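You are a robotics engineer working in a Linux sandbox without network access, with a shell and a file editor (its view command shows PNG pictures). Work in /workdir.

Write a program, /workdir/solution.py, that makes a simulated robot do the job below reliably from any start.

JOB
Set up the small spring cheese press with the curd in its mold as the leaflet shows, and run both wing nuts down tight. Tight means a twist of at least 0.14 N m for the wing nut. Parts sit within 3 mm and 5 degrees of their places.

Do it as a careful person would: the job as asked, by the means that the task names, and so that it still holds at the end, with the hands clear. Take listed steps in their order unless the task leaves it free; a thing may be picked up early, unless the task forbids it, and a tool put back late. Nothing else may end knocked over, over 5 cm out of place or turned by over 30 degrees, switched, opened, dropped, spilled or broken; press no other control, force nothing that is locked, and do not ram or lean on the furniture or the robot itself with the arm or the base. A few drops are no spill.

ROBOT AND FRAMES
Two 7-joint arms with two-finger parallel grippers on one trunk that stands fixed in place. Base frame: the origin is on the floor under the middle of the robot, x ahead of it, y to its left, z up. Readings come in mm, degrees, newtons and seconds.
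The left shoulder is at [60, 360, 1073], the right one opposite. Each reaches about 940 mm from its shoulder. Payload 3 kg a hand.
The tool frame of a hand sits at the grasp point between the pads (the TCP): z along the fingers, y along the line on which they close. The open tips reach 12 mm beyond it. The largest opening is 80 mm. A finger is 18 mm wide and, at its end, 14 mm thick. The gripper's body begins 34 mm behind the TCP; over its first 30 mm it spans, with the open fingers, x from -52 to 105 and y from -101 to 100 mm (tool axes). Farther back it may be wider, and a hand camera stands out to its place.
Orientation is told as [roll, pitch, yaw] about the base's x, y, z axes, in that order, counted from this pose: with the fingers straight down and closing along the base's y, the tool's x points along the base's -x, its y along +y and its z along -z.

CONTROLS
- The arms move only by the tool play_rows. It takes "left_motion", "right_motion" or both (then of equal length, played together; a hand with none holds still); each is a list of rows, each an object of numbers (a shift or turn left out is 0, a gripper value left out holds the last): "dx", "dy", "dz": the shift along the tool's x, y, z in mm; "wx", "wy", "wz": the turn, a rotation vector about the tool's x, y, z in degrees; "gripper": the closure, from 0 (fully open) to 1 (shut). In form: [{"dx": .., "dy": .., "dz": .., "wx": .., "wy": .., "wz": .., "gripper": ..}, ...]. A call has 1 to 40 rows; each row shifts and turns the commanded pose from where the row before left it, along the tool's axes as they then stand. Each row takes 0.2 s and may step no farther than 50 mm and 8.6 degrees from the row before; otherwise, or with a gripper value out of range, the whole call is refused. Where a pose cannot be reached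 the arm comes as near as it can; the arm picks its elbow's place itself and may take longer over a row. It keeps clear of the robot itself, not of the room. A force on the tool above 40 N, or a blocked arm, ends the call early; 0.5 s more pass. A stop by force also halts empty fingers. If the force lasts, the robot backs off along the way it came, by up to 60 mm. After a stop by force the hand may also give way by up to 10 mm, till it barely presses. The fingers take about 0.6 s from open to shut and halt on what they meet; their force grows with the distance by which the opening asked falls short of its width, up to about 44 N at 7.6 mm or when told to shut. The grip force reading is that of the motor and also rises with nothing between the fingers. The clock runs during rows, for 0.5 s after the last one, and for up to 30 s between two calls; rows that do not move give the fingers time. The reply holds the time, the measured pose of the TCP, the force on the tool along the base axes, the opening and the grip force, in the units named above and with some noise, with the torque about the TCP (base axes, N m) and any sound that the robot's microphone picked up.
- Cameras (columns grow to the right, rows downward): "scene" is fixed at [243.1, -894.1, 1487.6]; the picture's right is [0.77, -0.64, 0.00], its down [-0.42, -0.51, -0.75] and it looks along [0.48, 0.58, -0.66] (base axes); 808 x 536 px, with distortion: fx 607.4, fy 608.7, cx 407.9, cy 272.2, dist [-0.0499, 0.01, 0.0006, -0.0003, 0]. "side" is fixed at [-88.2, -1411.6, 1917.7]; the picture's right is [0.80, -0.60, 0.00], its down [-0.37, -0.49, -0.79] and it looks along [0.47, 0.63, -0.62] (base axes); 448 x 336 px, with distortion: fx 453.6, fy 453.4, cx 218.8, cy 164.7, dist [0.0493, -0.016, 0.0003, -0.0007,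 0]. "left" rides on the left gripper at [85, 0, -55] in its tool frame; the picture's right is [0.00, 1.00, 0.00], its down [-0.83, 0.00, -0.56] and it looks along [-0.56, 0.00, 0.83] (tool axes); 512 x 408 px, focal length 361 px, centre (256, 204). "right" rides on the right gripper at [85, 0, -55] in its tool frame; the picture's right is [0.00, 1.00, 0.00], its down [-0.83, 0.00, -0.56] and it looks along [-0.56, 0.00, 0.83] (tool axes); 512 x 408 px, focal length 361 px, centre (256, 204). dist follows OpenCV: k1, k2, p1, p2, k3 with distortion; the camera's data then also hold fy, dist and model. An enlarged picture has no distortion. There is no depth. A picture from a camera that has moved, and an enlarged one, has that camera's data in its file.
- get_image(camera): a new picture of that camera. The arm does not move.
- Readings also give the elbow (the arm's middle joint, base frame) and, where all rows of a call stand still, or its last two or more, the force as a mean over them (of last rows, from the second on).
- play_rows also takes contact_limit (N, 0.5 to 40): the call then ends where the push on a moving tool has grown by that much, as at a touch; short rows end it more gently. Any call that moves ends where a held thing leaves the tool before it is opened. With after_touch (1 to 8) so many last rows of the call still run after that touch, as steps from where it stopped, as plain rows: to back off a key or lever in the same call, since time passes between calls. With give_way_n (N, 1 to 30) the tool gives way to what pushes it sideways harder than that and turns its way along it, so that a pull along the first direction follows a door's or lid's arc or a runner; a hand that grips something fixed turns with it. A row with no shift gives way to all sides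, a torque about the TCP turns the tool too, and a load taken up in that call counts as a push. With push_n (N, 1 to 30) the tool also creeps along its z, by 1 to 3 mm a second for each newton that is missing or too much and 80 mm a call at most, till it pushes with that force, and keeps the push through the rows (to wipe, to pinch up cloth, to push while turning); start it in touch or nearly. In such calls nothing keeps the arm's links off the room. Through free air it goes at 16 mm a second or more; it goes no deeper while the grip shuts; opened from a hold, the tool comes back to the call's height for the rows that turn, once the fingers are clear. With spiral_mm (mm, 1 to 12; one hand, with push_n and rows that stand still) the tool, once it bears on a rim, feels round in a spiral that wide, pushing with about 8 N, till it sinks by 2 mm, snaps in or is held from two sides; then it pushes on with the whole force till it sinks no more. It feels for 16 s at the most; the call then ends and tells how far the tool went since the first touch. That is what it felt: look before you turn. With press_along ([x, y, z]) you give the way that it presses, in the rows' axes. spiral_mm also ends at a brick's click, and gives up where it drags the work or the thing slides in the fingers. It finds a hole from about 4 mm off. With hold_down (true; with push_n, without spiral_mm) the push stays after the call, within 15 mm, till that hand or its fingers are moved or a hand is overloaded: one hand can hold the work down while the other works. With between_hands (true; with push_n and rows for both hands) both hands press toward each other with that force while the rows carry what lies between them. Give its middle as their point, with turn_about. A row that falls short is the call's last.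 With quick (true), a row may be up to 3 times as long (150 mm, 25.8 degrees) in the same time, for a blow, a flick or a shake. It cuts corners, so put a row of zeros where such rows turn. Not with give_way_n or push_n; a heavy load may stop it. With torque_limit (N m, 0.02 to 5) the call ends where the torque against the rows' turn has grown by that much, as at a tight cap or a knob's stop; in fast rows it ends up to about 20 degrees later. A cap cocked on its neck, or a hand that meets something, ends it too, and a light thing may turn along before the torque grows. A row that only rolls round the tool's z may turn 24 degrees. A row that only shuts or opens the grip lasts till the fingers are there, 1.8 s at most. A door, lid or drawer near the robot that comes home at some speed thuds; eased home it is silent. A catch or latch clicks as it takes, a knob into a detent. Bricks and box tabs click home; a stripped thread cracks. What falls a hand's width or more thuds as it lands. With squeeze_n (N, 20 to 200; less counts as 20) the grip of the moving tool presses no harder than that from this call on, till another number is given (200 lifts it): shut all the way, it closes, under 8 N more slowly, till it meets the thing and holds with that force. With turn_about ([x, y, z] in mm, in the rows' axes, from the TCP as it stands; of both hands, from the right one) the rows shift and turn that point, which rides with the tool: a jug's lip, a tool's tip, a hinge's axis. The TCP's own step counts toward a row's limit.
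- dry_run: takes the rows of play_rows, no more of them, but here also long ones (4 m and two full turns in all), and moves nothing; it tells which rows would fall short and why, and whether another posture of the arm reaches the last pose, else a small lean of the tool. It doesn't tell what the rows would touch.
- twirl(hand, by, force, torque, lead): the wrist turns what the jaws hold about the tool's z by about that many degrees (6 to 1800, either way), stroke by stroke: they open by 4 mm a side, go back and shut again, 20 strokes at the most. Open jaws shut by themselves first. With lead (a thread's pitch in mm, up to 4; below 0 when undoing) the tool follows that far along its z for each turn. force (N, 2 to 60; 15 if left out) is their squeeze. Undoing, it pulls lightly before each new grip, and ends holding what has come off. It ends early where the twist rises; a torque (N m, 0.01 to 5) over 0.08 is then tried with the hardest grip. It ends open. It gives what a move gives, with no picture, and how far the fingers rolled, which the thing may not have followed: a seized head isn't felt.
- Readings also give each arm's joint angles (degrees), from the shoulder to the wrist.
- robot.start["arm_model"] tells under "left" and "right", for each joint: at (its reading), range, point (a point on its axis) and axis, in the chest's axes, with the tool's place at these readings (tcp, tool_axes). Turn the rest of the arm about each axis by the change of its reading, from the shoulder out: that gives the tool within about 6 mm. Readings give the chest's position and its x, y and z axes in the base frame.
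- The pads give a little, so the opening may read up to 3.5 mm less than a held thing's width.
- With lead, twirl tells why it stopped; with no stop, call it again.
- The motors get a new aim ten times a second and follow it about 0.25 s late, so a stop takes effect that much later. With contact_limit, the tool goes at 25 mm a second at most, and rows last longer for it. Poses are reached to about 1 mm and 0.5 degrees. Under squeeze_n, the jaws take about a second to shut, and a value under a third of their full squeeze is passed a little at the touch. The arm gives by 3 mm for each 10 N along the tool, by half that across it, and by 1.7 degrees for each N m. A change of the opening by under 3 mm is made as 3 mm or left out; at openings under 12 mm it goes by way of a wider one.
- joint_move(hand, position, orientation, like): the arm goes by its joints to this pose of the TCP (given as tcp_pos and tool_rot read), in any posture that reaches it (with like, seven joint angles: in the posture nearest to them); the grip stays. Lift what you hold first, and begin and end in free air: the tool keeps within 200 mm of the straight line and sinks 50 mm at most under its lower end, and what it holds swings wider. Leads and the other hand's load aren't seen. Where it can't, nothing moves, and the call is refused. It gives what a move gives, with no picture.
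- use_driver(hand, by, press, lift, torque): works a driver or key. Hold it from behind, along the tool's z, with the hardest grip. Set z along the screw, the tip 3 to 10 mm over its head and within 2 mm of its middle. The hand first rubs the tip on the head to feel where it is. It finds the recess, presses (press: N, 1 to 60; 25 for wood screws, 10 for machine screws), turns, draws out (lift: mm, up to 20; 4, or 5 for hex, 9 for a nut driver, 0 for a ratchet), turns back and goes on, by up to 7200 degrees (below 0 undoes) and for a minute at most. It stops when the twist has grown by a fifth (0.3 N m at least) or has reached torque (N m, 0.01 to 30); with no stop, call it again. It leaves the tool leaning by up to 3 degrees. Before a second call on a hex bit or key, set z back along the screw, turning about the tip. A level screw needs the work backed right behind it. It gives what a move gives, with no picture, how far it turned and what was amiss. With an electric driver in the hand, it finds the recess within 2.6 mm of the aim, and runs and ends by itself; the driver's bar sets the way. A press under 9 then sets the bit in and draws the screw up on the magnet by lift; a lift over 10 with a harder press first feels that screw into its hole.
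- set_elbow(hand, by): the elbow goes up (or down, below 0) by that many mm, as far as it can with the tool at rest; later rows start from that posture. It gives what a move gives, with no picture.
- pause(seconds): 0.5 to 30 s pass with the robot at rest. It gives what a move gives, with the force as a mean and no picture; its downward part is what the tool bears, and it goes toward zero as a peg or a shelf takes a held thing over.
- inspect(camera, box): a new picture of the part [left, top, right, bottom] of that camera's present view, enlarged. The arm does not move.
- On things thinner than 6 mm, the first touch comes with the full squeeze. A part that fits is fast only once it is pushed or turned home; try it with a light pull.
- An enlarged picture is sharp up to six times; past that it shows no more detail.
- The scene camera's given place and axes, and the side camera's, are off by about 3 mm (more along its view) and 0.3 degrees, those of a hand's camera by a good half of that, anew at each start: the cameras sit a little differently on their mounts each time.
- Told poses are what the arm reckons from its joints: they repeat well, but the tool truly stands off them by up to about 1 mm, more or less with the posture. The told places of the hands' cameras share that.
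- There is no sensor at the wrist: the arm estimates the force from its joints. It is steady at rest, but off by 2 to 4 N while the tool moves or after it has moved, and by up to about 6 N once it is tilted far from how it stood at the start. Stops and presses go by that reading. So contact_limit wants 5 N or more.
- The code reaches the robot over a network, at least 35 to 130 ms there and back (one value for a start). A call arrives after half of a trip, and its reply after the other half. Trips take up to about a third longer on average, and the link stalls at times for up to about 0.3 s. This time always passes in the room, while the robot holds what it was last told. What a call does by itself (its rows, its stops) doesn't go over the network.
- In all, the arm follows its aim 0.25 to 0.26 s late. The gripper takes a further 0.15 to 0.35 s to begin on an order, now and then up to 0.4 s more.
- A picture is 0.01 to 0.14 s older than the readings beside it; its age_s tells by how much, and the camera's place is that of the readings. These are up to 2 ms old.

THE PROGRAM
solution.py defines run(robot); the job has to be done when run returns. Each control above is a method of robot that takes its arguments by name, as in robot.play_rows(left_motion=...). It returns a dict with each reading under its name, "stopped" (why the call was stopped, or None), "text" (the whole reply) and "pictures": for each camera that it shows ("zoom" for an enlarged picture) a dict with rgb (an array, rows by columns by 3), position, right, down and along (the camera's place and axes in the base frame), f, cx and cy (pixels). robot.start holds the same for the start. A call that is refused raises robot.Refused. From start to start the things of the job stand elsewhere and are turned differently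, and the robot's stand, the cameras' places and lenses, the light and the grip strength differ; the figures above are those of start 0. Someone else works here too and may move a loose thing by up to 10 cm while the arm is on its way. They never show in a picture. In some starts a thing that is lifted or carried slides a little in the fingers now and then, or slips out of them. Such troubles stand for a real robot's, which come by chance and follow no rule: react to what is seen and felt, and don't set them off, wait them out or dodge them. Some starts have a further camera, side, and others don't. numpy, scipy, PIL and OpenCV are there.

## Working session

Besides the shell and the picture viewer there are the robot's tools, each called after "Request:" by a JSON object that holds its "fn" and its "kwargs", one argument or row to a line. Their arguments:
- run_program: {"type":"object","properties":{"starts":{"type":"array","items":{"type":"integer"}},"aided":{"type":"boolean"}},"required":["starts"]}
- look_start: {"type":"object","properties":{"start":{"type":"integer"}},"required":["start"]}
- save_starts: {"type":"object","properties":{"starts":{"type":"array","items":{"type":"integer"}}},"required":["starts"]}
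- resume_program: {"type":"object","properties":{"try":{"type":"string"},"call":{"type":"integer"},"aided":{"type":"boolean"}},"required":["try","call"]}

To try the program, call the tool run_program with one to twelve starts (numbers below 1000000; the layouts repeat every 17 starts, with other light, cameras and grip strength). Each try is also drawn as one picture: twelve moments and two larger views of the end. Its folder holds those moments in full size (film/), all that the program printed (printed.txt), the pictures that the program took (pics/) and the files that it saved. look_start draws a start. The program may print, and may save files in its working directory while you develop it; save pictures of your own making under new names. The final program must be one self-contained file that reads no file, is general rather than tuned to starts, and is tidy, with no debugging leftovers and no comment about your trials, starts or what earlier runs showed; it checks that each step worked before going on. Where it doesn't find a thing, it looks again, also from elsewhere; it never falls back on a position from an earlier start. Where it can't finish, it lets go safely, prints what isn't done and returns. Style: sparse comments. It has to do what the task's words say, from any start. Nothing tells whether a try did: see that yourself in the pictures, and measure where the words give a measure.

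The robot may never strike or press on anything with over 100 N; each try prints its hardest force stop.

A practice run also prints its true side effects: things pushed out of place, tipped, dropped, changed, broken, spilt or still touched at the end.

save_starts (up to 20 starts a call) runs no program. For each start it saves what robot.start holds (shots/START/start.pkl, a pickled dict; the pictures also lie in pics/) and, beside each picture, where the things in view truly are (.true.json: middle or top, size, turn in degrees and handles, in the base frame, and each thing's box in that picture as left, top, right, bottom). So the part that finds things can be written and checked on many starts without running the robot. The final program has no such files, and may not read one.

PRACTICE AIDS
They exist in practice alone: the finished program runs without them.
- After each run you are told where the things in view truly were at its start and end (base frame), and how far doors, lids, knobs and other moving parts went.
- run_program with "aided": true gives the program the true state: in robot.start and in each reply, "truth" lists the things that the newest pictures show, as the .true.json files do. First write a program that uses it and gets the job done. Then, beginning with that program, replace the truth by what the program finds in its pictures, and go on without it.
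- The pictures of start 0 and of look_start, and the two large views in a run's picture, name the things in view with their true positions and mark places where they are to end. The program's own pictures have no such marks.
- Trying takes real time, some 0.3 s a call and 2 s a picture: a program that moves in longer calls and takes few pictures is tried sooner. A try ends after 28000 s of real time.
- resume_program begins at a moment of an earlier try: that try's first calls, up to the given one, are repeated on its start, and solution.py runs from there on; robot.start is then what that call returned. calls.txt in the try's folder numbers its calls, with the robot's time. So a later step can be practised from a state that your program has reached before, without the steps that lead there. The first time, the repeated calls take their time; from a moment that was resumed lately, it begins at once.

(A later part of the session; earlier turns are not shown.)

Request:
{"fn": "run_program", "kwargs": {
  "starts": [51,57,58,59,60,61]
}}

```text
start 51: the program ran to its end; ended at 1675 s after 1074 calls; force stops 0; side effects: none; picture: runs/036_start51/film.png
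truly, at the start (base frame, mm): spring press base middle [811.0, -206.0, 825.0], turned -97.0 degrees; whey dish middle [860.0, 162.0, 768.0], turned 178.0 degrees; cheese mold middle [747.0, 55.0, 787.0], turned 94.0 degrees; drained curd middle [839.0, -385.0, 778.0], turned -90.0 degrees; maple follower middle [926.0, -537.0, 761.0], turned 36.0 degrees; walnut pusher middle [839.0, -550.0, 772.0], turned -90.0 degrees; oak crossbar middle [755.0, -465.0, 774.0], turned -90.0 degrees; spring cup middle [643.0, 163.0, 762.0], turned -107.0 degrees; press spring middle [718.0, 171.0, 771.0], turned -9.0 degrees; wide washer middle [675.0, 74.0, 766.0], turned -91.0 degrees; spring cup middle [644.0, -376.0, 762.0], turned 163.0 degrees; press spring middle [627.0, -553.0, 759.0], turned -134.0 degrees; wide washer middle [685.0, -495.0, 766.0], turned -90.0 degrees; wing nut middle [701.0, -33.0, 755.0], turned -156.0 degrees; wing nut middle [654.0, -639.0, 753.0], turned 124.0 degrees; cheese mold board middle [751.0, 103.0, 758.0], turned -91.0 degrees
truly, at the end (base frame, mm): spring press base middle [713.0, -178.0, 825.0], turned -57.0 degrees; whey dish middle [713.0, -179.0, 772.0], turned 180.0 degrees; cheese mold middle [712.0, -179.0, 795.0], turned 67.0 degrees; drained curd middle [711.0, -179.0, 786.0], turned -86.0 degrees; maple follower middle [712.0, -179.0, 823.0], turned 115.0 degrees; walnut pusher middle [713.0, -179.0, 834.0], turned -176.0 degrees; oak crossbar middle [714.0, -177.0, 856.0], turned -57.0 degrees; spring cup middle [673.0, -114.0, 868.0], turned -120.0 degrees; press spring middle [673.0, -114.0, 880.0], turned -23.0 degrees; wide washer middle [673.0, -114.0, 895.0], turned -105.0 degrees; spring cup middle [754.0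, -240.0, 868.0], turned 149.0 degrees; press spring middle [754.0, -239.0, 880.0], turned -148.0 degrees; wide washer middle [754.0, -240.0, 895.0], turned -101.0 degrees; wing nut middle [672.0, -115.0, 908.0], turned -68.0 degrees; wing nut middle [754.0, -241.0, 908.0], turned 98.0 degrees
trying again: the dish is not where it was
trying again: no hand can take the follower where it lies
real 2112 sim 1675 cpu 216 rss 386

start 57: the program ran to its end; ended at 1920 s after 1254 calls; force stops 1, the hardest at 40 N; side effects: none; picture: runs/036_start57/film.png
truly, at the start (base frame, mm): spring press base middle [850.0, -209.0, 825.0], turned 176.0 degrees; whey dish middle [774.0, 211.0, 768.0], turned 153.0 degrees; cheese mold middle [798.0, 50.0, 787.0], turned 133.0 degrees; drained curd middle [839.0, -385.0, 778.0], turned -90.0 degrees; maple follower middle [920.0, -418.0, 761.0], turned -68.0 degrees; walnut pusher middle [819.0, -512.0, 772.0], turned 94.0 degrees; oak crossbar middle [755.0, -465.0, 774.0], turned -90.0 degrees; spring cup middle [627.0, 88.0, 750.0], turned 115.0 degrees; press spring middle [886.0, 164.0, 759.0], turned -50.0 degrees; wide washer middle [685.0, 55.0, 766.0], turned -90.0 degrees; spring cup middle [685.0, -375.0, 762.0], turned -90.0 degrees; press spring middle [714.0, -585.0, 771.0], turned -4.0 degrees; wide washer middle [685.0, -495.0, 766.0], turned -90.0 degrees; wing nut middle [680.0, -233.0, 753.0], turned 170.0 degrees; wing nut middle [622.0, -609.0, 753.0], turned 38.0 degrees; cheese mold board middle [760.0, 85.0, 758.0], turned -90.0 degrees
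truly, at the end (base frame, mm): spring press base middle [711.0, -187.0, 825.0], turned 141.0 degrees; whey dish middle [711.0, -188.0, 772.0], turned 127.0 degrees; cheese mold middle [710.0, -189.0, 795.0], turned 122.0 degrees; drained curd middle [708.0, -189.0, 786.0], turned -120.0 degrees; maple follower middle [710.0, -190.0, 823.0], turned -158.0 degrees; walnut pusher middle [711.0, -190.0, 834.0], turned 67.0 degrees; oak crossbar middle [711.0, -187.0, 856.0], turned -39.0 degrees; spring cup middle [653.0, -139.0, 868.0], turned 86.0 degrees; press spring middle [654.0, -139.0, 880.0], turned -76.0 degrees; wide washer middle [653.0, -139.0, 895.0], turned -116.0 degrees; spring cup middle [769.0, -234.0, 868.0], turned -113.0 degrees; press spring middle [768.0, -235.0, 880.0], turned -36.0 degrees; wide washer middle [769.0, -234.0, 895.0], turned -120.0 degrees; wing nut middle [653.0, -140.0, 908.0], turned 163.0 degrees; wing nut middle [769.0, -235.0, 908.0], turned -95.0 degrees
trying again: the jaws did not close on the nut as they should
trying again: stopped in row 4 (left hand): the held thing left the tool; the commanded pose is now the measured one
trying again: stopped in row 4 (right hand): the held thing left the tool; the commanded pose is now the measured one
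trying again: stopped in row 3 (right hand): the held thing left the tool; the commanded pose is now the measured one
trying again: stopped in row 3 (right hand): the held thing left the tool; the commanded pose is now the measured one
trying again: stopped in row 3 (right hand): the held thing left the tool; the commanded pose is now the measured one
trying again: stopped in row 3 (right hand): the held thing left the tool; the commanded pose is now the measured one
trying again: stopped in row 3 (right hand): the held thing left the tool; the commanded pose is now the measured one
real 2397 sim 1920 cpu 236 rss 387

start 58: the program ran to its end; ended at 1705 s after 1101 calls; force stops 0; side effects: none; picture: runs/036_start58/film.png
truly, at the start (base frame, mm): spring press base middle [734.0, -189.0, 825.0], turned -12.0 degrees; whey dish middle [816.0, 252.0, 765.0], turned -6.0 degrees; cheese mold middle [753.0, 102.0, 787.0], turned -82.0 degrees; drained curd middle [839.0, -335.0, 778.0], turned -90.0 degrees; maple follower middle [913.0, -507.0, 761.0], turned -11.0 degrees; walnut pusher middle [926.0, -419.0, 760.0], turned -30.0 degrees; oak crossbar middle [755.0, -415.0, 774.0], turned -90.0 degrees; spring cup middle [690.0, 193.0, 762.0], turned -87.0 degrees; press spring middle [646.0, 205.0, 771.0], turned -168.0 degrees; wide washer middle [633.0, 126.0, 766.0], turned -82.0 degrees; spring cup middle [658.0, -321.0, 762.0], turned -23.0 degrees; press spring middle [679.0, -523.0, 771.0], turned -158.0 degrees; wide washer middle [685.0, -445.0, 766.0], turned -90.0 degrees; wing nut middle [679.0, 49.0, 765.0], turned 76.0 degrees; wing nut middle [631.0, -444.0, 755.0], turned 3.0 degrees; cheese mold board middle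 [703.0, 166.0, 758.0], turned -82.0 degrees
truly, at the end (base frame, mm): spring press base middle [702.0, -95.0, 825.0], turned -63.0 degrees; whey dish middle [701.0, -96.0, 772.0], turned -26.0 degrees; cheese mold middle [700.0, -96.0, 795.0], turned -101.0 degrees; drained curd middle [698.0, -95.0, 786.0], turned -113.0 degrees; maple follower middle [699.0, -95.0, 823.0], turned 74.0 degrees; walnut pusher middle [700.0, -96.0, 834.0], turned -79.0 degrees; oak crossbar middle [702.0, -94.0, 856.0], turned -63.0 degrees; spring cup middle [668.0, -28.0, 868.0], turned -106.0 degrees; press spring middle [667.0, -27.0, 880.0], turned 174.0 degrees; wide washer middle [668.0, -28.0, 895.0], turned -100.0 degrees; spring cup middle [735.0, -162.0, 868.0], turned -43.0 degrees; press spring middle [736.0, -160.0, 880.0], turned -88.0 degrees; wide washer middle [735.0, -162.0, 895.0], turned -154.0 degrees; wing nut middle [668.0, -28.0, 908.0], turned 2.0 degrees; wing nut middle [735.0, -162.0, 908.0], turned -74.0 degrees
trying again: the spring does not sit right
real 2240 sim 1705 cpu 192 rss 375

start 59: the program ran to its end; ended at 1730 s after 1128 calls; force stops 0; side effects: none; picture: runs/036_start59/film.png
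truly, at the start (base frame, mm): spring press base middle [797.0, -173.0, 825.0], turned -92.0 degrees; whey dish middle [825.0, 205.0, 768.0], turned -59.0 degrees; cheese mold middle [766.0, 28.0, 787.0], turned 4.0 degrees; drained curd middle [839.0, -385.0, 778.0], turned -90.0 degrees; maple follower middle [915.0, -464.0, 761.0], turned 37.0 degrees; walnut pusher middle [894.0, -553.0, 767.0], turned -155.0 degrees; oak crossbar middle [755.0, -465.0, 774.0], turned -90.0 degrees; spring cup middle [899.0, 88.0, 750.0], turned -163.0 degrees; press spring middle [705.0, 114.0, 771.0], turned 111.0 degrees; wide washer middle [685.0, 55.0, 766.0], turned -90.0 degrees; spring cup middle [702.0, -388.0, 762.0], turned -91.0 degrees; press spring middle [726.0, -615.0, 759.0], turned -118.0 degrees; wide washer middle [685.0, -495.0, 766.0], turned -90.0 degrees; wing nut middle [653.0, -29.0, 765.0], turned 37.0 degrees; wing nut middle [632.0, -618.0, 753.0], turned 27.0 degrees; curd board middle [760.0, -465.0, 758.0], turned -90.0 degrees
truly, at the end (base frame, mm): spring press base middle [732.0, -161.0, 825.0], turned -69.0 degrees; whey dish middle [733.0, -159.0, 772.0], turned -23.0 degrees; cheese mold middle [732.0, -159.0, 795.0], turned -36.0 degrees; drained curd middle [730.0, -158.0, 786.0], turned -117.0 degrees; maple follower middle [731.0, -158.0, 823.0], turned 13.0 degrees; walnut pusher middle [732.0, -158.0, 834.0], turned -91.0 degrees; oak crossbar middle [733.0, -160.0, 856.0], turned -69.0 degrees; spring cup middle [705.0, -90.0, 868.0], turned -179.0 degrees; press spring middle [706.0, -90.0, 880.0], turned 77.0 degrees; wide washer middle [705.0, -91.0, 895.0], turned -131.0 degrees; spring cup middle [760.0, -230.0, 868.0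], turned -116.0 degrees; press spring middle [759.0, -230.0, 880.0], turned -137.0 degrees; wide washer middle [759.0, -231.0, 895.0], turned -177.0 degrees; wing nut middle [705.0, -91.0, 908.0], turned -3.0 degrees; wing nut middle [759.0, -231.0, 908.0], turned 102.0 degrees
real 2249 sim 1730 cpu 200 rss 441

start 60: the program ran to its end; ended at 1694 s after 1110 calls; force stops 0; side effects: none; picture: runs/036_start60/film.png
truly, at the start (base frame, mm): spring press base middle [829.0, -213.0, 825.0], turned 150.0 degrees; whey dish middle [823.0, 155.0, 768.0], turned -123.0 degrees; cheese mold middle [748.0, 24.0, 787.0], turned 111.0 degrees; drained curd middle [839.0, -385.0, 778.0], turned -90.0 degrees; maple follower middle [904.0, -431.0, 767.0], turned -1.0 degrees; walnut pusher middle [923.0, -539.0, 760.0], turned -24.0 degrees; oak crossbar middle [755.0, -465.0, 774.0], turned -90.0 degrees; spring cup middle [639.0, 206.0, 756.0], turned 96.0 degrees; press spring middle [723.0, 199.0, 771.0], turned 121.0 degrees; wide washer middle [685.0, 55.0, 766.0], turned -90.0 degrees; spring cup middle [645.0, -394.0, 762.0], turned 142.0 degrees; press spring middle [649.0, -629.0, 759.0], turned 172.0 degrees; wide washer middle [685.0, -495.0, 766.0], turned -90.0 degrees; wing nut middle [750.0, -45.0, 765.0], turned 4.0 degrees; wing nut middle [625.0, -561.0, 753.0], turned -61.0 degrees; curd board middle [760.0, -465.0, 758.0], turned -90.0 degrees
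truly, at the end (base frame, mm): spring press base middle [701.0, -207.0, 825.0], turned 145.0 degrees; whey dish middle [701.0, -209.0, 772.0], turned -156.0 degrees; cheese mold middle [700.0, -209.0, 795.0], turned 95.0 degrees; drained curd middle [699.0, -212.0, 786.0], turned -111.0 degrees; maple follower middle [701.0, -210.0, 823.0], turned 85.0 degrees; walnut pusher middle [700.0, -209.0, 834.0], turned -121.0 degrees; oak crossbar middle [701.0, -207.0, 856.0], turned -35.0 degrees; spring cup middle [639.0, -165.0, 868.0], turned 81.0 degrees; press spring middle [639.0, -164.0, 880.0], turned 91.0 degrees; wide washer middle [639.0, -164.0, 895.0], turned -111.0 degrees; spring cup middle [762.0, -250.0, 868.0], turned 132.0 degrees; press spring middle [762.0, -251.0, 880.0], turned 147.0 degrees; wide washer middle [762.0, -250.0, 895.0], turned -116.0 degrees; wing nut middle [639.0, -164.0, 908.0], turned 0.0 degrees; wing nut middle [762.0, -250.0, 908.0], turned 105.0 degrees
trying again: the jaws did not close on the nut as they should
trying again: the nut is not where it was
trying again: stopped in row 1 (right hand): the held thing left the tool; the commanded pose is now the measured one
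real 2194 sim 1694 cpu 195 rss 386

start 61: the program ran to its end; ended at 563 s after 446 calls; force stops 0; side effects: none; picture: runs/036_start61/film.png
truly, at the start (base frame, mm): spring press base middle [795.0, -231.0, 825.0], turned -164.0 degrees; whey dish middle [799.0, 167.0, 768.0], turned 139.0 degrees; cheese mold middle [800.0, 15.0, 787.0], turned -90.0 degrees; drained curd middle [839.0, -385.0, 778.0], turned -90.0 degrees; maple follower middle [900.0, -562.0, 767.0], turned 10.0 degrees; walnut pusher middle [929.0, -437.0, 760.0], turned -27.0 degrees; oak crossbar middle [755.0, -465.0, 774.0], turned -90.0 degrees; spring cup middle [623.0, 136.0, 750.0], turned 99.0 degrees; press spring middle [896.0, 132.0, 759.0], turned -92.0 degrees; wide washer middle [685.0, 55.0, 766.0], turned -90.0 degrees; spring cup middle [708.0, -374.0, 762.0], turned 18.0 degrees; press spring middle [730.0, -617.0, 759.0], turned 135.0 degrees; wide washer middle [685.0, -495.0, 766.0], turned -90.0 degrees; wing nut middle [685.0, -58.0, 753.0], turned -11.0 degrees; wing nut middle [641.0, -582.0, 765.0], turned -135.0 degrees; curd board middle [760.0, -465.0, 758.0], turned -90.0 degrees
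truly, at the end (base frame, mm): spring press base middle [709.0, -175.0, 825.0], turned 161.0 degrees; whey dish middle [709.0, -176.0, 772.0], turned -99.0 degrees; cheese mold middle [891.0, -143.0, 775.0], turned 110.0 degrees; drained curd middle [839.0, -385.0, 778.0], turned -90.0 degrees; maple follower middle [900.0, -562.0, 767.0], turned 10.0 degrees; walnut pusher middle [929.0, -437.0, 760.0], turned -27.0 degrees; oak crossbar middle [755.0, -465.0, 774.0], turned -90.0 degrees; spring cup middle [623.0, 136.0, 750.0], turned 99.0 degrees; press spring middle [896.0, 132.0, 759.0], turned -92.0 degrees; wide washer middle [685.0, 55.0, 766.0], turned -90.0 degrees; spring cup middle [708.0, -374.0, 762.0], turned 18.0 degrees; press spring middle [730.0, -617.0, 759.0], turned 135.0 degrees; wide washer middle [685.0, -495.0, 766.0], turned -90.0 degrees; wing nut middle [679.0, -8.0, 767.0], turned -62.0 degrees; wing nut middle [641.0, -582.0, 765.0], turned -135.0 degrees
trying again: stopped in row 11 (right hand): the held thing left the tool; the commanded pose is now the measured one
trying again: no hand can take the mold where it lies
trying again: no hand can take the mold where it lies
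trying again: no hand can take the mold where it lies
trying again: no hand can take the mold where it lies
trying again: no hand can take the mold where it lies
trying again: no hand can take the mold where it lies
trying again: no hand can take the mold where it lies
                                             ~~~~~~~~~^^^
  File "solution.py", line 1893, in install
    self.persist(step)
    ~~~~~~~~~~~~^^^^^^
  File "solution.py", line 1846, in persist
    raise Stuck(trouble or 'there is no headway')
<run_path>.Stuck: no hand can take the mold where it lies

real 642 sim 563 cpu 88 rss 384
```

```bash
cd /workdir; grep -v "elbow raised" runs/036_start61/log.txt | sed -n '/== mold/,$p' | cut -c1-210 | head -60
```

```text
  385 == mold
  385   plan mold n51 right grasp 1.8 [799.   14.3 808.4] y15 s12.0 open 72 -> final 0.1 [ 708.5 -174.9  816.2] y11 s12.0 fall 0.0 lean 0 0.1s
  392   guide #33 dish 0.69 [ 708.7 -174.8  761.8] y-4 l0.1 moved [-0.45  0.01  0.4 ] 
  392   plan mold n51 right grasp 1.8 [799.   14.3 808.4] y15 s12.0 open 72 -> final 0.1 [ 708.1 -174.9  816.6] y11 s12.0 fall 0.0 lean 0 0.1s
  398   recognise #34 mold 0.47 [800.1  15.7 757.5] y0 l0.1 mid [800.   15.7 787.5] moved [0.4 1.3 0. ]
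  398   plan mold n51 right grasp 1.5 [799.4  15.6 808.4] y15 s12.1 open 72 -> final 0.1 [ 708.1 -174.9  816.6] y11 s12.0 fall 0.0 lean 0 0.0s
  401   confirm moved [-0.1   0.02  0.13]
  402     grip 72.5 r [799.7  15.8 862.3] y15 s12.0 err [ 0.3  0.1 -0.3] F [-0.3, 0.5, 1.5] M 0.01 w 72.6 0.0 q [22, 63, 9, 52, -13, 53, 17] 
  408     lowered True -0.3 over the level F [-1.3  1.2  1.8]
  410     grip 0.0 r [799.7  15.7 808.3] y15 s12.0 err [ 0.3  0.3 -0.2] F [-1.3, 1.3, 1.9] M 0.12 w 57.8 39.5 q [22, 70, 8, 49, -13, 50, 17] 
  411   feel #36 mold 0.60 shift [ 0.01 -0.03 -0.43] turn [-0.  -0.3  0. ] w 57.8 39.7
  411   plan mold n1 right grasp 0.0 [799.7  15.8 833.2] y15 s11.9 open 0 -> final 0.1 [ 708.7 -174.8  816. ] y11 s11.5 fall 0.0 lean 0 0.0s
  411   plan mold n1 right grasp 0.0 [799.7  15.8 833.2] y15 s11.9 open 0 -> final 0.1 [ 708.7 -174.8  816. ] y11 s11.5 fall 0.0 lean 0 0.0s
  416     STOP r [749.3 -92.2 891.1] y13 s11.7 err [40.6 82.5 56.1] F [-1.1, 0.3, 1.4] M 0.05 w 0.0 28.9 q [10, 40, 12, 90, -15, 38, 17] ['stopped in row 11 (right hand): the held thing left the tool; the comma
  416 TROUBLE stopped in row 11 (right hand): the held thing left the tool; the commanded pose is now the measured one
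  421     grip 66.8 r [749.1 -92.2 891.4] y13 s11.8 err [-0.2  0.   0.3] F [-1.3, -0.1, 1.2] M 0.07 w 66.8 0.0 q [10, 40, 12, 90, -15, 38, 17] 
  422 SEARCH mold [749.37 -92.14 745.02]
  451   plan mold n0 none 0.0s
  451   plan mold n0 none 0.0s
  459   recognise #37 mold 0.69 [ 822.7 -117.   775.2] y109 l89.7 mid [ 851.1 -107.4  775.3] moved [ 0.7  1.4 -1.7]
  459   plan mold n0 none 0.0s
  459   SHOVE mold ('right', '[802.9 -79.5 762.7] y150 s20.0', '[ 846.2 -104.5  762.7] y150 s20.0') 0.2s
  464     grip 0.0 r [802.  -79.5 807.9] y150 s20.2 err [-0.1  0.  -0.1] F [-0.3, 0.4, -1.1] M -0.16 w 0.0 31.0 q [14, 60, 12, 68, -38, 45, -104] 
  470     lowered True -0.7 over the level F [0.6 0.8 1.5]
  484   recognise #38 mold 0.73 [ 863.  -151.4  775.1] y110 l89.6 mid [ 891.2 -141.3  775.3] moved [  1.1 -11.4   0. ]
  484   plan mold n0 none 0.0s
  484   SHOVE mold None 0.3s
  484 TROUBLE no hand can take the mold where it lies
  490   plan mold n0 none 0.0s
  490   plan mold n0 none 0.0s
  494   recognise #39 mold 0.73 [ 862.9 -151.4  774.5] y110 l89.6 mid [ 891.1 -141.3  774.7] moved [-0.1  0.  -0.6]
  494   plan mold n0 none 0.0s
  494   SHOVE mold None 0.3s
  494 TROUBLE no hand can take the mold where it lies
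  500   plan mold n0 none 0.0s
  500   plan mold n0 none 0.0s
  504   recognise #40 mold 0.74 [ 863.  -151.5  774.4] y110 l89.6 mid [ 891.2 -141.5  774.7] moved [ 0.1 -0.1 -0. ]
  504   plan mold n0 none 0.0s
  504   SHOVE mold None 0.3s
  504 TROUBLE no hand can take the mold where it lies
  510   plan mold n0 none 0.0s
  510   plan mold n0 none 0.0s
  514   recognise #41 mold 0.74 [ 862.9 -151.5  774.3] y110 l89.6 mid [ 891.2 -141.4  774.5] moved [-0.   0.1 -0.1]
  514   plan mold n0 none 0.0s
  514   SHOVE mold None 0.3s
  514 TROUBLE no hand can take the mold where it lies
  520   plan mold n0 none 0.0s
  520   plan mold n0 none 0.0s
  524   recognise #42 mold 0.73 [ 862.7 -151.3  774.8] y110 l89.6 mid [ 891.  -141.2  775. ] moved [-0.2  0.2  0.5]
  524   plan mold n0 none 0.0s
  524   SHOVE mold None 0.3s
  524 TROUBLE no hand can take the mold where it lies
  530   plan mold n0 none 0.0s
  530   plan mold n0 none 0.0s
  534   recognise #43 mold 0.72 [ 862.8 -151.3  774.9] y110 l89.5 mid [ 891.1 -141.2  775.1] moved [ 0.1 -0.   0.1]
  534   plan mold n0 none 0.0s
  534   SHOVE mold None 0.4s
  534 TROUBLE no hand can take the mold where it lies
  540   plan mold n0 none 0.0s
  540   plan mold n0 none 0.0s
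```

```bash
cd /workdir; grep -n "TROUBLE\|==\|SEARCH" runs/036_start57/log.txt | cut -c1-120; grep -n "force on the tool was\|above 40\|40 N" runs/036_start57/log.txt | cut -c1-400
```

```text
1:    0 == look
29:  108 == base
59:  186 TROUBLE the jaws did not close on the nut as they should
89:  284 == dish
101:  320 TROUBLE stopped in row 4 (left hand): the held thing left the tool; the commanded pose is now the measured one
103:  328 SEARCH dish [774.48 212.15 755.15]
125:  404 == mold
145:  457 == curd
158:  484 TROUBLE stopped in row 4 (right hand): the held thing left the tool; the commanded pose is now the measured on
169:  509 == follower
190:  563 == pusher
210:  614 == bar
231:  672 == cup0
252:  724 == cup1
272:  778 == spring0
292:  838 == spring1
312:  900 == washer0
332:  945 == washer1
352:  994 == nut0
374: 1055 == nut1
401: 1138 TROUBLE stopped in row 3 (right hand): the held thing left the tool; the commanded pose is now the measured on
403: 1147 SEARCH nut [ 677.35 -526.05  758.33]
417: 1192 TROUBLE stopped in row 3 (right hand): the held thing left the tool; the commanded pose is now the measured on
419: 1200 SEARCH nut [ 673.28 -524.94  758.33]
431: 1247 TROUBLE stopped in row 3 (right hand): the held thing left the tool; the commanded pose is now the measured on
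433: 1255 SEARCH nut [ 671.62 -525.95  758.33]
447: 1301 TROUBLE stopped in row 3 (right hand): the held thing left the tool; the commanded pose is now the measured on
449: 1309 SEARCH nut [ 668.71 -526.03  758.33]
460: 1350 TROUBLE stopped in row 3 (right hand): the held thing left the tool; the commanded pose is now the measured on
462: 1358 SEARCH nut [ 665.54 -526.39  758.33]
502: 1483 == tight0
529: 1705 == tight1
443: 1296     STOP r [ 665.6 -538.5  771.2] y79 s9.9 err [ 0.5 -0.1  1.5] F [-0.8, -0.8, 1.7] M -0.06 w 52.4 0.0 q [-22, 41, 5, 105, 11, 35, -107] ['stops so far: 1, the hardest at 40 N', 'stopped in row 10 (right hand): the force on the tool passed its limit at 40 N (the readings are from after the stop); the commanded pose is now the measured one']
445: 1300     grip 0.0 r [ 665.5 -538.4  771.5] y79 s9.9 err [0.4 0.  0.2] F [-0.3, -1.2, 0.7] M -0.06 w 36.7 19.3 q [-22, 41, 5, 105, 11, 35, -107] ['stops so far: 1, the hardest at 40 N']
446: 1301     STOP r [ 666.1 -538.6  791.8] y79 s9.9 err [ 1.  -0.2 -4.5] F [-0.1, 0.1, 0.2] M -0.1 w 24.1 0.0 q [-22, 39, 5, 106, 10, 36, -106] ['stops so far: 1, the hardest at 40 N', 'stopped in row 3 (right hand): the held thing left the tool; the commanded pose is now the measured one']
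448: 1306     grip 45.7 r [ 666.2 -538.6  791.8] y79 s9.9 err [0.1 0.  0. ] F [-0.1, 0.0, 0.0] M -0.1 w 45.9 0.1 q [-22, 39, 5, 106, 10, 36, -106] ['stops so far: 1, the hardest at 40 N']
456: 1342     grip 52.5 r [ 663.9 -535.7  819.3] y77 s9.8 err [ 0.1  0.2 -0.1] F [-0.9, -0.4, 0.5] M -0.13 w 52.0 0.0 q [-29, 35, 11, 108, 4, 37, -99] ['stops so far: 1, the hardest at 40 N']
458: 1349     grip 0.0 r [ 663.4 -535.6  771.6] y77 s9.8 err [-0.4  0.1 -0. ] F [1.1, -0.8, -1.0] M -0.19 w 36.7 20.0 q [-28, 41, 11, 106, 4, 33, -100] ['stops so far: 1, the hardest at 40 N']
459: 1350     STOP r [ 663.2 -535.8  791.4] y77 s9.8 err [-0.6 -0.1 -5.2] F [-0.8, -1.1, -1.7] M -0.08 w 23.1 0.1 q [-29, 38, 11, 107, 4, 35, -99] ['stops so far: 1, the hardest at 40 N', 'stopped in row 3 (right hand): the held thing left the tool; the commanded pose is now the measured one']
461: 1356     grip 45.7 r [ 663.2 -535.9  791.7] y77 s9.8 err [ 0.  -0.1  0.3] F [-0.3, -1.1, -1.3] M -0.07 w 45.9 0.0 q [-29, 38, 11, 107, 4, 35, -99] ['stops so far: 1, the hardest at 40 N']
471: 1400     grip 52.5 r [ 658.9 -537.9  820.2] y63 s29.3 err [-0.1 -0.1 -0.2] F [1.6, -2.2, 0.7] M -0.01 w 52.7 0.1 q [-41, 37, 21, 110, 28, 36, -110] ['stops so far: 1, the hardest at 40 N']
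473: 1406     grip 0.0 r [ 659.7 -538.1  773.2] y63 s29.3 err [ 0.3 -0.3 -0.3] F [1.6, -1.5, 1.6] M -0.07 w 36.7 20.3 q [-41, 43, 21, 108, 28, 32, -112] ['stops so far: 1, the hardest at 40 N']
480: 1422     grip 45.7 r [ 680.6 -543.   774.7] y60 s38.1 err [ 0.3  0.8 -0.6] F [0.4, 0.3, 0.3] M 0.06 w 45.6 0.1 q [2, 51, -13, 88, -28, 60, -48] ['stops so far: 1, the hardest at 40 N']
488: 1447     grip 52.5 r [ 680.2 -541.6  822.7] y80 s2.6 err [-0.1  0.3 -0.6] F [0.3, 0.7, 0.2] M -0.04 w 52.7 0.2 q [-18, 36, 3, 105, -7, 38, -90] ['stops so far: 1, the hardest at 40 N']
490: 1453     grip 0.0 r [ 680.8 -541.6  771.7] y80 s2.6 err [ 0.4  0.3 -0.4] F [0.6, 0.6, -0.2] M -0.04 w 37.7 20.7 q [-18, 42, 2, 103, -7, 33, -90] ['stops so far: 1, the hardest at 40 N']
498: 1475     grip 46.7 r [ 782.9 -192.8  916.1] y-48 s3.7 err [-0.8  0.5 -2.2] F [0.6, 0.8, -0.2] M -0.09 w 46.9 0.1 q [26, 48, -20, 71, 19, 66, 50] ['stops so far: 1, the hardest at 40 N']
505: 1494     grip 56.0 r [ 635.5 -159.7  954.1] y29 s0.3 err [-0.8  1.4 -1.7] F [0.6, -0.2, -0.1] M -0.04 w 55.8 0.0 q [32, 18, -14, 112, 5, 50, -13] ['stops so far: 1, the hardest at 40 N']
507: 1569     STOP r [ 635.3 -160.6  915.9] y-112 s0.6 err [-2.3  1.3 -6.8] F [0.5, 0.0, 0.7] M -0.05 w 57.8 0.1 q [50, 25, -33, 112, 19, 47, 118] ['stops so far: 1, the hardest at 40 N', 'fingers rolled: 1040.0', 'strokes: 7']
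512: 1595     grip 56.0 r [ 636.2 -160.6  952.8] y68 s0.1 err [0.9 0.5 0.8] F [0.2, -0.3, 0.1] M -0.05 w 55.8 0.0 q [35, 19, -17, 112, 7, 49, -54] ['stops so far: 1, the hardest at 40 N']
514: 1659     STOP r [ 635.6 -161.2  910. ] y-12 s0.2 err [ 0.9  0.8 -6.2] F [0.7, 0.1, 0.2] M 0.16 w 15.6 20.0 q [28, 22, -9, 114, 5, 43, 28] ['stops so far: 1, the hardest at 40 N', 'fingers rolled: 671.0', 'strokes: 5', 'stopped: the grip shut on nothing']
519: 1684     grip 23.0 r [ 635.9 -161.8  950.7] y175 s0.2 err [-0.  -0.6  0.4] F [0.1, -1.2, -0.4] M -0.01 w 22.4 0.0 q [0, 19, 19, 112, -8, 49, -150] ['stops so far: 1, the hardest at 40 N']
521: 1693     STOP r [ 636.  -160.7  915.1] y145 s0.1 err [0.2 0.1 0.5] F [2.1, 2.0, -1.8] M 0.42 w 22.4 15.6 q [5, 22, 14, 113, -7, 44, -120] ['stops so far: 1, the hardest at 40 N', 'stopped in row 17 (right hand): the torque grew by the amount asked; the commanded pose is now the measured one']
525: 1697     grip 35.0 r [ 636.  -161.1  915.3] y160 s0.1 err [-0.3 -0.1  0.1] F [0.3, 1.0, -0.9] M -0.01 w 35.4 0.0 q [2, 22, 17, 113, -9, 45, -135] ['stops so far: 1, the hardest at 40 N']
532: 1715     grip 56.0 r [ 769.2 -229.5  955.8] y118 s0.1 err [-0.7 -0.8 -0.4] F [-0.9, -0.1, 0.2] M -0.09 w 56.4 0.2 q [-2, 38, 16, 81, -11, 62, -101] ['stops so far: 1, the hardest at 40 N']
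534: 1793     STOP r [ 769.6 -232.5  915.8] y-102 s0.1 err [-0.2 -4.4 -5.4] F [-0.6, -0.2, 0.5] M -0.01 w 57.8 0.1 q [23, 41, -17, 82, 13, 58, 105] ['stops so far: 1, the hardest at 40 N', 'fingers rolled: 1120.0', 'strokes: 7']
537: 1812     grip 56.0 r [ 769.2 -232.8  952.1] y78 s0.0 err [-0.1 -0.  -0.2] F [0.7, 0.5, -0.4] M -0.05 w 55.8 0.1 q [2, 37, 9, 81, -6, 61, -64] ['stops so far: 1, the hardest at 40 N']
539: 1876     STOP r [ 768.5 -234.4  911.1] y74 s0.8 err [-0.8 -1.6 -5.5] F [0.5, -0.2, -0.5] M 0.11 w 15.3 20.3 q [0, 40, 12, 84, -10, 55, -57] ['stops so far: 1, the hardest at 40 N', 'fingers rolled: 593.0', 'strokes: 5', 'stopped: the grip shut on nothing']
544: 1895     grip 23.0 r [ 768.6 -234.5  950.3] y79 s0.1 err [-0.3 -0.1 -0.7] F [0.1, -1.5, 0.2] M -0.07 w 22.8 0.0 q [0, 38, 14, 82, -10, 60, -64] ['stops so far: 1, the hardest at 40 N']
546: 1905     STOP r [ 768.2 -234.3  915.8] y54 s0.4 err [-0.7 -0.1 -0.7] F [-2.2, -0.4, 0.4] M 0.03 w 16.3 11.8 q [2, 40, 9, 83, -6, 57, -40] ['stops so far: 1, the hardest at 40 N', 'stopped in row 15 (right hand): the torque grew by the amount asked; the commanded pose is now the measured one']
550: 1908     grip 35.0 r [ 769.3 -234.7  916.1] y70 s0.4 err [ 0.1 -0.4 -0.1] F [0.0, 0.5, -0.3] M -0.09 w 35.0 0.0 q [0, 40, 12, 83, -8, 57, -54] ['stops so far: 1, the hardest at 40 N']
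```

View /workdir/runs/036_start61/film/11_563s.png

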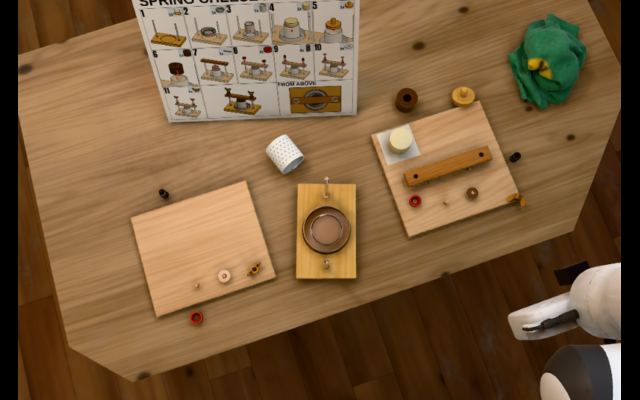

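```bash
cd /workdir; grep -v "elbow raised" runs/036_start57/log.txt | sed -n '/== nut1/,/== tight0/p' | sed "s/ q \[.*//" | cut -c1-170 | head -100
```

```text
 1055 == nut1
 1055   plan nut n26 right grasp 3.2 [ 619.5 -605.6  759.1] y39 s8.0 open 28 -> stage 1.2 [ 677.4 -533.4  772. ] y15 s4.0 fall 0.0 lean 90 2.5s
 1055   plan nut n26 right grasp 3.2 [ 619.5 -605.6  759.1] y39 s8.0 open 28 -> stage 1.2 [ 677.4 -533.4  772. ] y15 s4.0 fall 0.0 lean 90 2.8s
 1067   recognise #104 nut 0.58 [ 615.8 -599.7  754.2] y39 l89.9 mid [ 622.2 -607.7  754.2] moved [ 0.2 -0.2  0.1]
 1067   plan nut n26 right grasp 1.8 [ 619.7 -605.7  759.1] y39 s8.0 open 28 -> stage 1.2 [ 676.  -534.1  772. ] y45 s4.0 fall 0.0 lean 90 2.3s
 1072   confirm moved [ 0.    0.01 -0.05]
 1076     grip 28.4 r [ 620.1 -605.   805.9] y39 s8.0 err [ 0.4  0.7 -1.6] F [0.7, 0.0, 1.0] M -0.05 w 27.9 0.0
 1082     lowered True 0.1 over the level F [ 0.3  0.4 -0.2]
 1087     grip 0.0 r [ 619.7 -606.6  759.1] y38 s8.0 err [ 0.7  0.1 -1.7] F [0.3, 0.3, -0.1] M 0.04 w 13.6 20.0
 1089   feel #106 nut 0.73 shift [ 0.03 -0.16  0.4 ] turn [-0.7  0.9 -0.6] w 13.6 20.4
 1089   plan nut n1 right grasp 0.0 [ 620.1 -606.   783.8] y38 s8.0 open 0 -> stage 1.2 [ 678.6 -533.3  772.5] y-15 s4.0 fall 0.0 lean 91 0.8s
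 1089   plan nut n1 right grasp 0.0 [ 620.1 -606.   783.8] y38 s8.0 open 0 -> stage 1.2 [ 678.6 -533.3  772.5] y-15 s4.0 fall 0.0 lean 91 0.8s
 1096   feel #107 nut 0.74 shift [-0.46 -0.08  0.48] turn [ 0.2 -0.1 -0. ] w 13.6 19.6
 1099     lowered True 0.4 over the level F [ 0.  -0.5 -1.7]
 1100     grip 22.6 r [ 677.9 -532.8  773.5] y-15 s4.3 err [-0.3  0.3  0.3] F [0.6, -0.6, -1.4] M -0.07 w 22.8 0.0
 1108   recognise #108 nut 0.68 [ 677.6 -526.8  766.4] y-11 l90.3 mid [ 675.6 -536.9  766.4] moved [-2.  -0.8 -1.1]
 1108   plan nut n109 right grasp 2.7 [ 675.1 -539.5  771.7] y79 s10.3 open 52 -> stage 3.8 [ 678.7 -539.6  776.8] y-75 s48.0 fall 0.0 lean 32 2.6s
 1108   plan nut n109 right grasp 2.7 [ 675.1 -539.5  771.7] y79 s10.3 open 52 -> stage 3.8 [ 678.7 -539.6  776.8] y-75 s48.0 fall 0.0 lean 32 2.9s
 1120   recognise #109 nut 0.64 [ 677.5 -525.9  766.3] y-11 l89.7 mid [ 675.5 -536.   766.4] moved [-0.1  0.9 -0. ]
 1120   plan nut n110 right grasp 2.5 [ 675.  -538.5  771.7] y79 s9.7 open 52 -> stage 3.8 [ 678.7 -533.5  776.8] y75 s48.0 fall 0.0 lean 32 2.2s
 1125   confirm moved [-0.01  0.08 -0.09]
 1128     grip 52.5 r [ 675.  -538.7  820.1] y79 s9.7 err [ 0.1 -0.1  0.3] F [0.4, -0.4, -1.2] M -0.16 w 52.7 0.1
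 1133     lowered True 1.8 over the level F [-1.2  0.4  3.9]
 1138     grip 0.0 r [ 674.3 -538.5  771.6] y78 s9.7 err [-0.2 -0.4  0.5] F [-0.1, -0.5, -0.9] M -0.03 w 36.7 19.0
 1138     STOP r [ 675.  -538.4  792.4] y78 s9.6 err [ 0.5 -0.3 -3.7] F [-0.9, -1.7, 0.9] M -0.13 w 28.2 0.0
 1138 TROUBLE stopped in row 3 (right hand): the held thing left the tool; the commanded pose is now the measured one
 1144     grip 45.7 r [ 674.7 -538.8  792.6] y78 s9.6 err [-0.3 -0.4  0.2] F [-0.1, -0.8, 0.1] M -0.11 w 46.2 0.1
 1147 SEARCH nut [ 677.35 -526.05  758.33]
 1164   recognise #111 nut 0.69 [ 673.8 -525.9  766.5] y-12 l90.2 mid [ 671.7 -536.   766.4] moved [ 0.6 -0.   0.7]
 1164   plan nut n109 right grasp 2.3 [ 671.2 -538.5  771.7] y78 s10.2 open 52 -> stage 3.8 [ 677.1 -395.6  776.8] y-105 s48.0 fall 0.0 lean 32 2.2s
 1164   plan nut n109 right grasp 2.3 [ 671.2 -538.5  771.7] y78 s10.2 open 52 -> stage 3.8 [ 677.1 -395.6  776.8] y-105 s48.0 fall 0.0 lean 32 2.3s
 1176   recognise #112 nut 0.64 [ 674.1 -526.   766.4] y-12 l89.8 mid [ 672.  -536.   766.4] moved [ 0.2 -0.  -0. ]
 1176   plan nut n111 right grasp 2.6 [ 671.4 -538.5  771.7] y78 s9.8 open 52 -> stage 3.8 [ 680.1 -390.3  776.8] y45 s48.0 fall 0.0 lean 32 2.2s
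 1182   confirm moved [-0.08  0.07 -0.15]
 1184     grip 52.5 r [ 672.  -538.1  820.3] y78 s9.8 err [0. 0. 0.] F [-0.3, -0.9, -0.3] M -0.08 w 52.0 0.1
 1188     lowered True 1.8 over the level F [-0.8  0.9  2.6]
 1191     grip 0.0 r [ 671.  -538.9  771.9] y78 s9.6 err [-0.4 -0.5  0.2] F [-0.9, 0.6, 0.2] M -0.11 w 36.7 21.2
 1192     STOP r [ 670.9 -538.   792.7] y78 s9.5 err [-0.5  0.4 -4. ] F [1.3, -0.5, -1.4] M -0.13 w 32.0 0.1
 1192 TROUBLE stopped in row 3 (right hand): the held thing left the tool; the commanded pose is now the measured one
 1197     grip 45.7 r [ 670.5 -538.   792.4] y78 s9.6 err [-0.4  0.  -0.3] F [0.4, -0.6, -0.6] M -0.18 w 46.2 0.0
 1200 SEARCH nut [ 673.28 -524.94  758.33]
 1218   recognise #114 nut 0.71 [ 671.5 -526.1  766.3] y-13 l90.2 mid [ 669.2 -536.1  766.2] moved [0.7 0.3 1. ]
 1218   plan nut n110 right grasp 2.9 [ 668.6 -538.6  771.7] y77 s10.2 open 52 -> stage 3.8 [ 736.3 -467.4  776.9] y-120 s48.0 fall 0.0 lean 32 2.1s
 1218   plan nut n110 right grasp 2.9 [ 668.6 -538.6  771.7] y77 s10.2 open 52 -> stage 3.8 [ 736.3 -467.4  776.9] y-120 s48.0 fall 0.0 lean 32 2.1s
 1228   recognise #115 nut 0.64 [ 671.7 -526.   766.1] y-13 l89.6 mid [ 669.4 -536.   766.2] moved [ 0.2  0.1 -0.1]
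 1228   plan nut n111 right grasp 3.3 [ 668.8 -538.5  771.7] y77 s9.6 open 52 -> stage 3.8 [ 737.9 -461.2  776.9] y90 s48.0 fall 0.0 lean 32 2.0s
 1233   confirm moved [-0.04  0.12 -0.15]
 1237     grip 52.5 r [ 668.1 -538.8  819.5] y77 s9.5 err [-0.6 -0.3 -0.1] F [0.8, 0.1, -0.6] M -0.14 w 52.0 0.0
 1243     lowered True 1.9 over the level F [-0.6  0.1  4.1]
 1246     grip 0.0 r [ 668.5 -538.6  771.5] y77 s9.8 err [-0.1 -0.1 -0. ] F [0.4, 0.0, -0.3] M -0.1 w 36.7 20.2
 1247     STOP r [ 668.6 -538.7  790.5] y77 s9.7 err [ 0.  -0.2 -6. ] F [-1.0, -0.4, -0.6] M -0.14 w 26.9 0.0
 1247 TROUBLE stopped in row 3 (right hand): the held thing left the tool; the commanded pose is now the measured one
 1253     grip 45.7 r [ 668.6 -538.7  790.9] y77 s9.7 err [0.  0.  0.4] F [-0.5, 0.5, 0.2] M -0.12 w 45.6 0.2
 1255 SEARCH nut [ 671.62 -525.95  758.33]
 1274   recognise #117 nut 0.70 [ 667.5 -525.8  766.2] y-11 l90.0 mid [ 665.5 -535.9  766.2] moved [ 0.8  0.  -0.3]
 1274   plan nut n110 right grasp 2.5 [ 665.1 -538.5  771.7] y79 s10.0 open 52 -> stage 3.8 [ 678.8 -395.7  776.9] y-75 s48.0 fall 0.0 lean 32 2.0s
 1274   plan nut n110 right grasp 2.5 [ 665.1 -538.5  771.7] y79 s10.0 open 52 -> stage 3.8 [ 678.8 -395.7  776.9] y-75 s48.0 fall 0.0 lean 32 2.1s
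 1286   recognise #118 nut 0.64 [ 667.5 -525.8  766.2] y-11 l89.7 mid [ 665.5 -535.9  766.2] moved [-0.   0.1 -0. ]
 1286   plan nut n110 right grasp 2.9 [ 665.  -538.4  771.7] y79 s9.7 open 52 -> stage 3.8 [ 678.7 -395.7  776.9] y-75 s48.0 fall 0.0 lean 32 1.9s
 1290   confirm moved [0.16 0.   0.02]
 1293     grip 52.5 r [ 664.9 -538.1  819.7] y79 s9.9 err [-0.2  0.4  0.1] F [-0.5, 0.2, -0.7] M -0.11 w 52.4 0.0
 1296     STOP r [ 665.6 -538.5  771.2] y79 s9.9 err [ 0.5 -0.1  1.5] F [-0.8, -0.8, 1.7] M -0.06 w 52.4 0.0
 1296     lowered False 1.5 over the level F [-0.8 -0.8  1.7]
 1300     grip 0.0 r [ 665.5 -538.4  771.5] y79 s9.9 err [0.4 0.  0.2] F [-0.3, -1.2, 0.7] M -0.06 w 36.7 19.3
 1301     STOP r [ 666.1 -538.6  791.8] y79 s9.9 err [ 1.  -0.2 -4.5] F [-0.1, 0.1, 0.2] M -0.1 w 24.1 0.0
 1301 TROUBLE stopped in row 3 (right hand): the held thing left the tool; the commanded pose is now the measured one
 1306     grip 45.7 r [ 666.2 -538.6  791.8] y79 s9.9 err [0.1 0.  0. ] F [-0.1, 0.0, 0.0] M -0.1 w 45.9 0.1
 1309 SEARCH nut [ 668.71 -526.03  758.33]
 1327   recognise #120 nut 0.69 [ 665.8 -526.3  766.2] y-13 l90.0 mid [ 663.4 -536.3  766.2] moved [ 0.4 -0.1  0.7]
 1327   plan nut n111 right grasp 2.9 [ 663.5 -535.9  771.7] y77 s10.0 open 52 -> stage 3.9 [ 701.9 -387.6  774.3] y90 s48.0 fall 0.0 lean 32 2.1s
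 1327   plan nut n111 right grasp 2.9 [ 663.5 -535.9  771.7] y77 s10.0 open 52 -> stage 3.9 [ 701.9 -387.6  774.3] y90 s48.0 fall 0.0 lean 32 1.9s
 1336   recognise #121 nut 0.62 [ 666.1 -526.3  766. ] y-13 l89.7 mid [ 663.7 -536.3  766.1] moved [ 0.3 -0.  -0.2]
 1336   plan nut n112 right grasp 3.5 [ 663.8 -535.9  771.7] y76 s9.7 open 52 -> stage 3.9 [ 681.4 -377.   774.4] y45 s48.0 fall 0.0 lean 32 1.8s
 1340   confirm moved [ 0.    0.15 -0.14]
 1342     grip 52.5 r [ 663.9 -535.7  819.3] y77 s9.8 err [ 0.1  0.2 -0.1] F [-0.9, -0.4, 0.5] M -0.13 w 52.0 0.0
 1346     lowered True 1.7 over the level F [2.2 0.1 2.1]
 1349     grip 0.0 r [ 663.4 -535.6  771.6] y77 s9.8 err [-0.4  0.1 -0. ] F [1.1, -0.8, -1.0] M -0.19 w 36.7 20.0
 1350     STOP r [ 663.2 -535.8  791.4] y77 s9.8 err [-0.6 -0.1 -5.2] F [-0.8, -1.1, -1.7] M -0.08 w 23.1 0.1
 1350 TROUBLE stopped in row 3 (right hand): the held thing left the tool; the commanded pose is now the measured one
 1356     grip 45.7 r [ 663.2 -535.9  791.7] y77 s9.8 err [ 0.  -0.1  0.3] F [-0.3, -1.1, -1.3] M -0.07 w 45.9 0.0
 1358 SEARCH nut [ 665.54 -526.39  758.33]
 1378   recognise #123 nut 0.66 [ 664.3 -527.7  766.1] y-27 l90.2 mid [ 659.6 -536.8  766. ] moved [0.5 0.2 0.7]
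 1378   plan nut n105 right grasp 3.9 [ 659.8 -536.5  771.7] y63 s10.2 open 52 -> stage 3.9 [ 735.4 -468.9  774.5] y-120 s48.0 fall 0.0 lean 32 2.4s
 1378   plan nut n105 right grasp 3.9 [ 659.8 -536.5  771.7] y63 s10.2 open 52 -> stage 3.9 [ 735.4 -468.9  774.5] y-120 s48.0 fall 0.0 lean 32 2.4s
 1390   recognise #124 nut 0.59 [ 664.7 -527.6  766.2] y-27 l89.4 mid [ 659.9 -536.7  766.3] moved [0.3 0.1 0.3]
 1390   plan nut n105 right grasp 5.2 [ 659.4 -537.7  773.2] y63 s29.4 open 52 -> stage 2.6 [ 715.5 -374.3  774.7] y-75 s40.0 fall 0.0 lean 20 2.5s
 1397   confirm moved [ 0.01 -0.    0.03]
 1400     grip 52.5 r [ 658.9 -537.9  820.2] y63 s29.3 err [-0.1 -0.1 -0.2] F [1.6, -2.2, 0.7] M -0.01 w 52.7 0.1
 1404     lowered True 1.8 over the level F [ 0.3 -0.9  5.3]
 1406     grip 0.0 r [ 659.7 -538.1  773.2] y63 s29.3 err [ 0.3 -0.3 -0.3] F [1.6, -1.5, 1.6] M -0.07 w 36.7 20.3
 1408   feel #126 nut 0.73 shift [ 0.04 -0.05 -0.39] turn [-0.3 -1.3 -0.1] w 36.7 20.2
 1408   plan nut n1 right grasp 0.0 [ 659.3 -538.2  797.8] y63 s29.3 open 0 -> stage 2.7 [ 680.7 -543.5  774.6] y60 s40.0 fall 0.0 lean 21 0.9s
 1408   plan nut n1 right grasp 0.0 [ 659.3 -538.2  797.8] y63 s29.3 open 0 -> stage 2.7 [ 680.7 -543.5  774.6] y60 s40.0 fall 0.0 lean 21 1.0s
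 1416   feel #127 nut 0.72 shift [ 0.17  0.01 -0.15] turn [-0.3  2.1  0. ] w 36.7 20.2
 1421     lowered True 0.0 over the level F [0.4 0.2 0.1]
 1422     grip 45.7 r [ 680.6 -543.   774.7] y60 s38.1 err [ 0.3  0.8 -0.6] F [0.4, 0.3, 0.3] M 0.06 w 45.6 0.1
 1428   recognise #128 nut 0.54 [ 679.9 -542.9  757.4] y-10 l1.7 mid [ 680.2 -542.7  767.7] moved [ 2.3  5.2 -3.7]
 1428   plan nut n71 right grasp 1.1 [ 680.3 -542.6  771.4] y80 s1.7 open 52 -> final 0.4 [ 783.1 -193.5  916.9] y153 s0.0 fall 0.0 lean 0 0.0s
 1435   guide #129 rod 0.48 [ 782.2 -191.9  904.9] y-12 l0.0 moved [-0.92  1.54  0.05] 
 1435   plan nut n71 right grasp 2.3 [ 680.3 -542.6  771.4] y80 s1.7 open 52 -> final 0.9 [ 782.2 -191.9  916.9] y168 s0.0 fall 0.0 lean 0 0.0s
```

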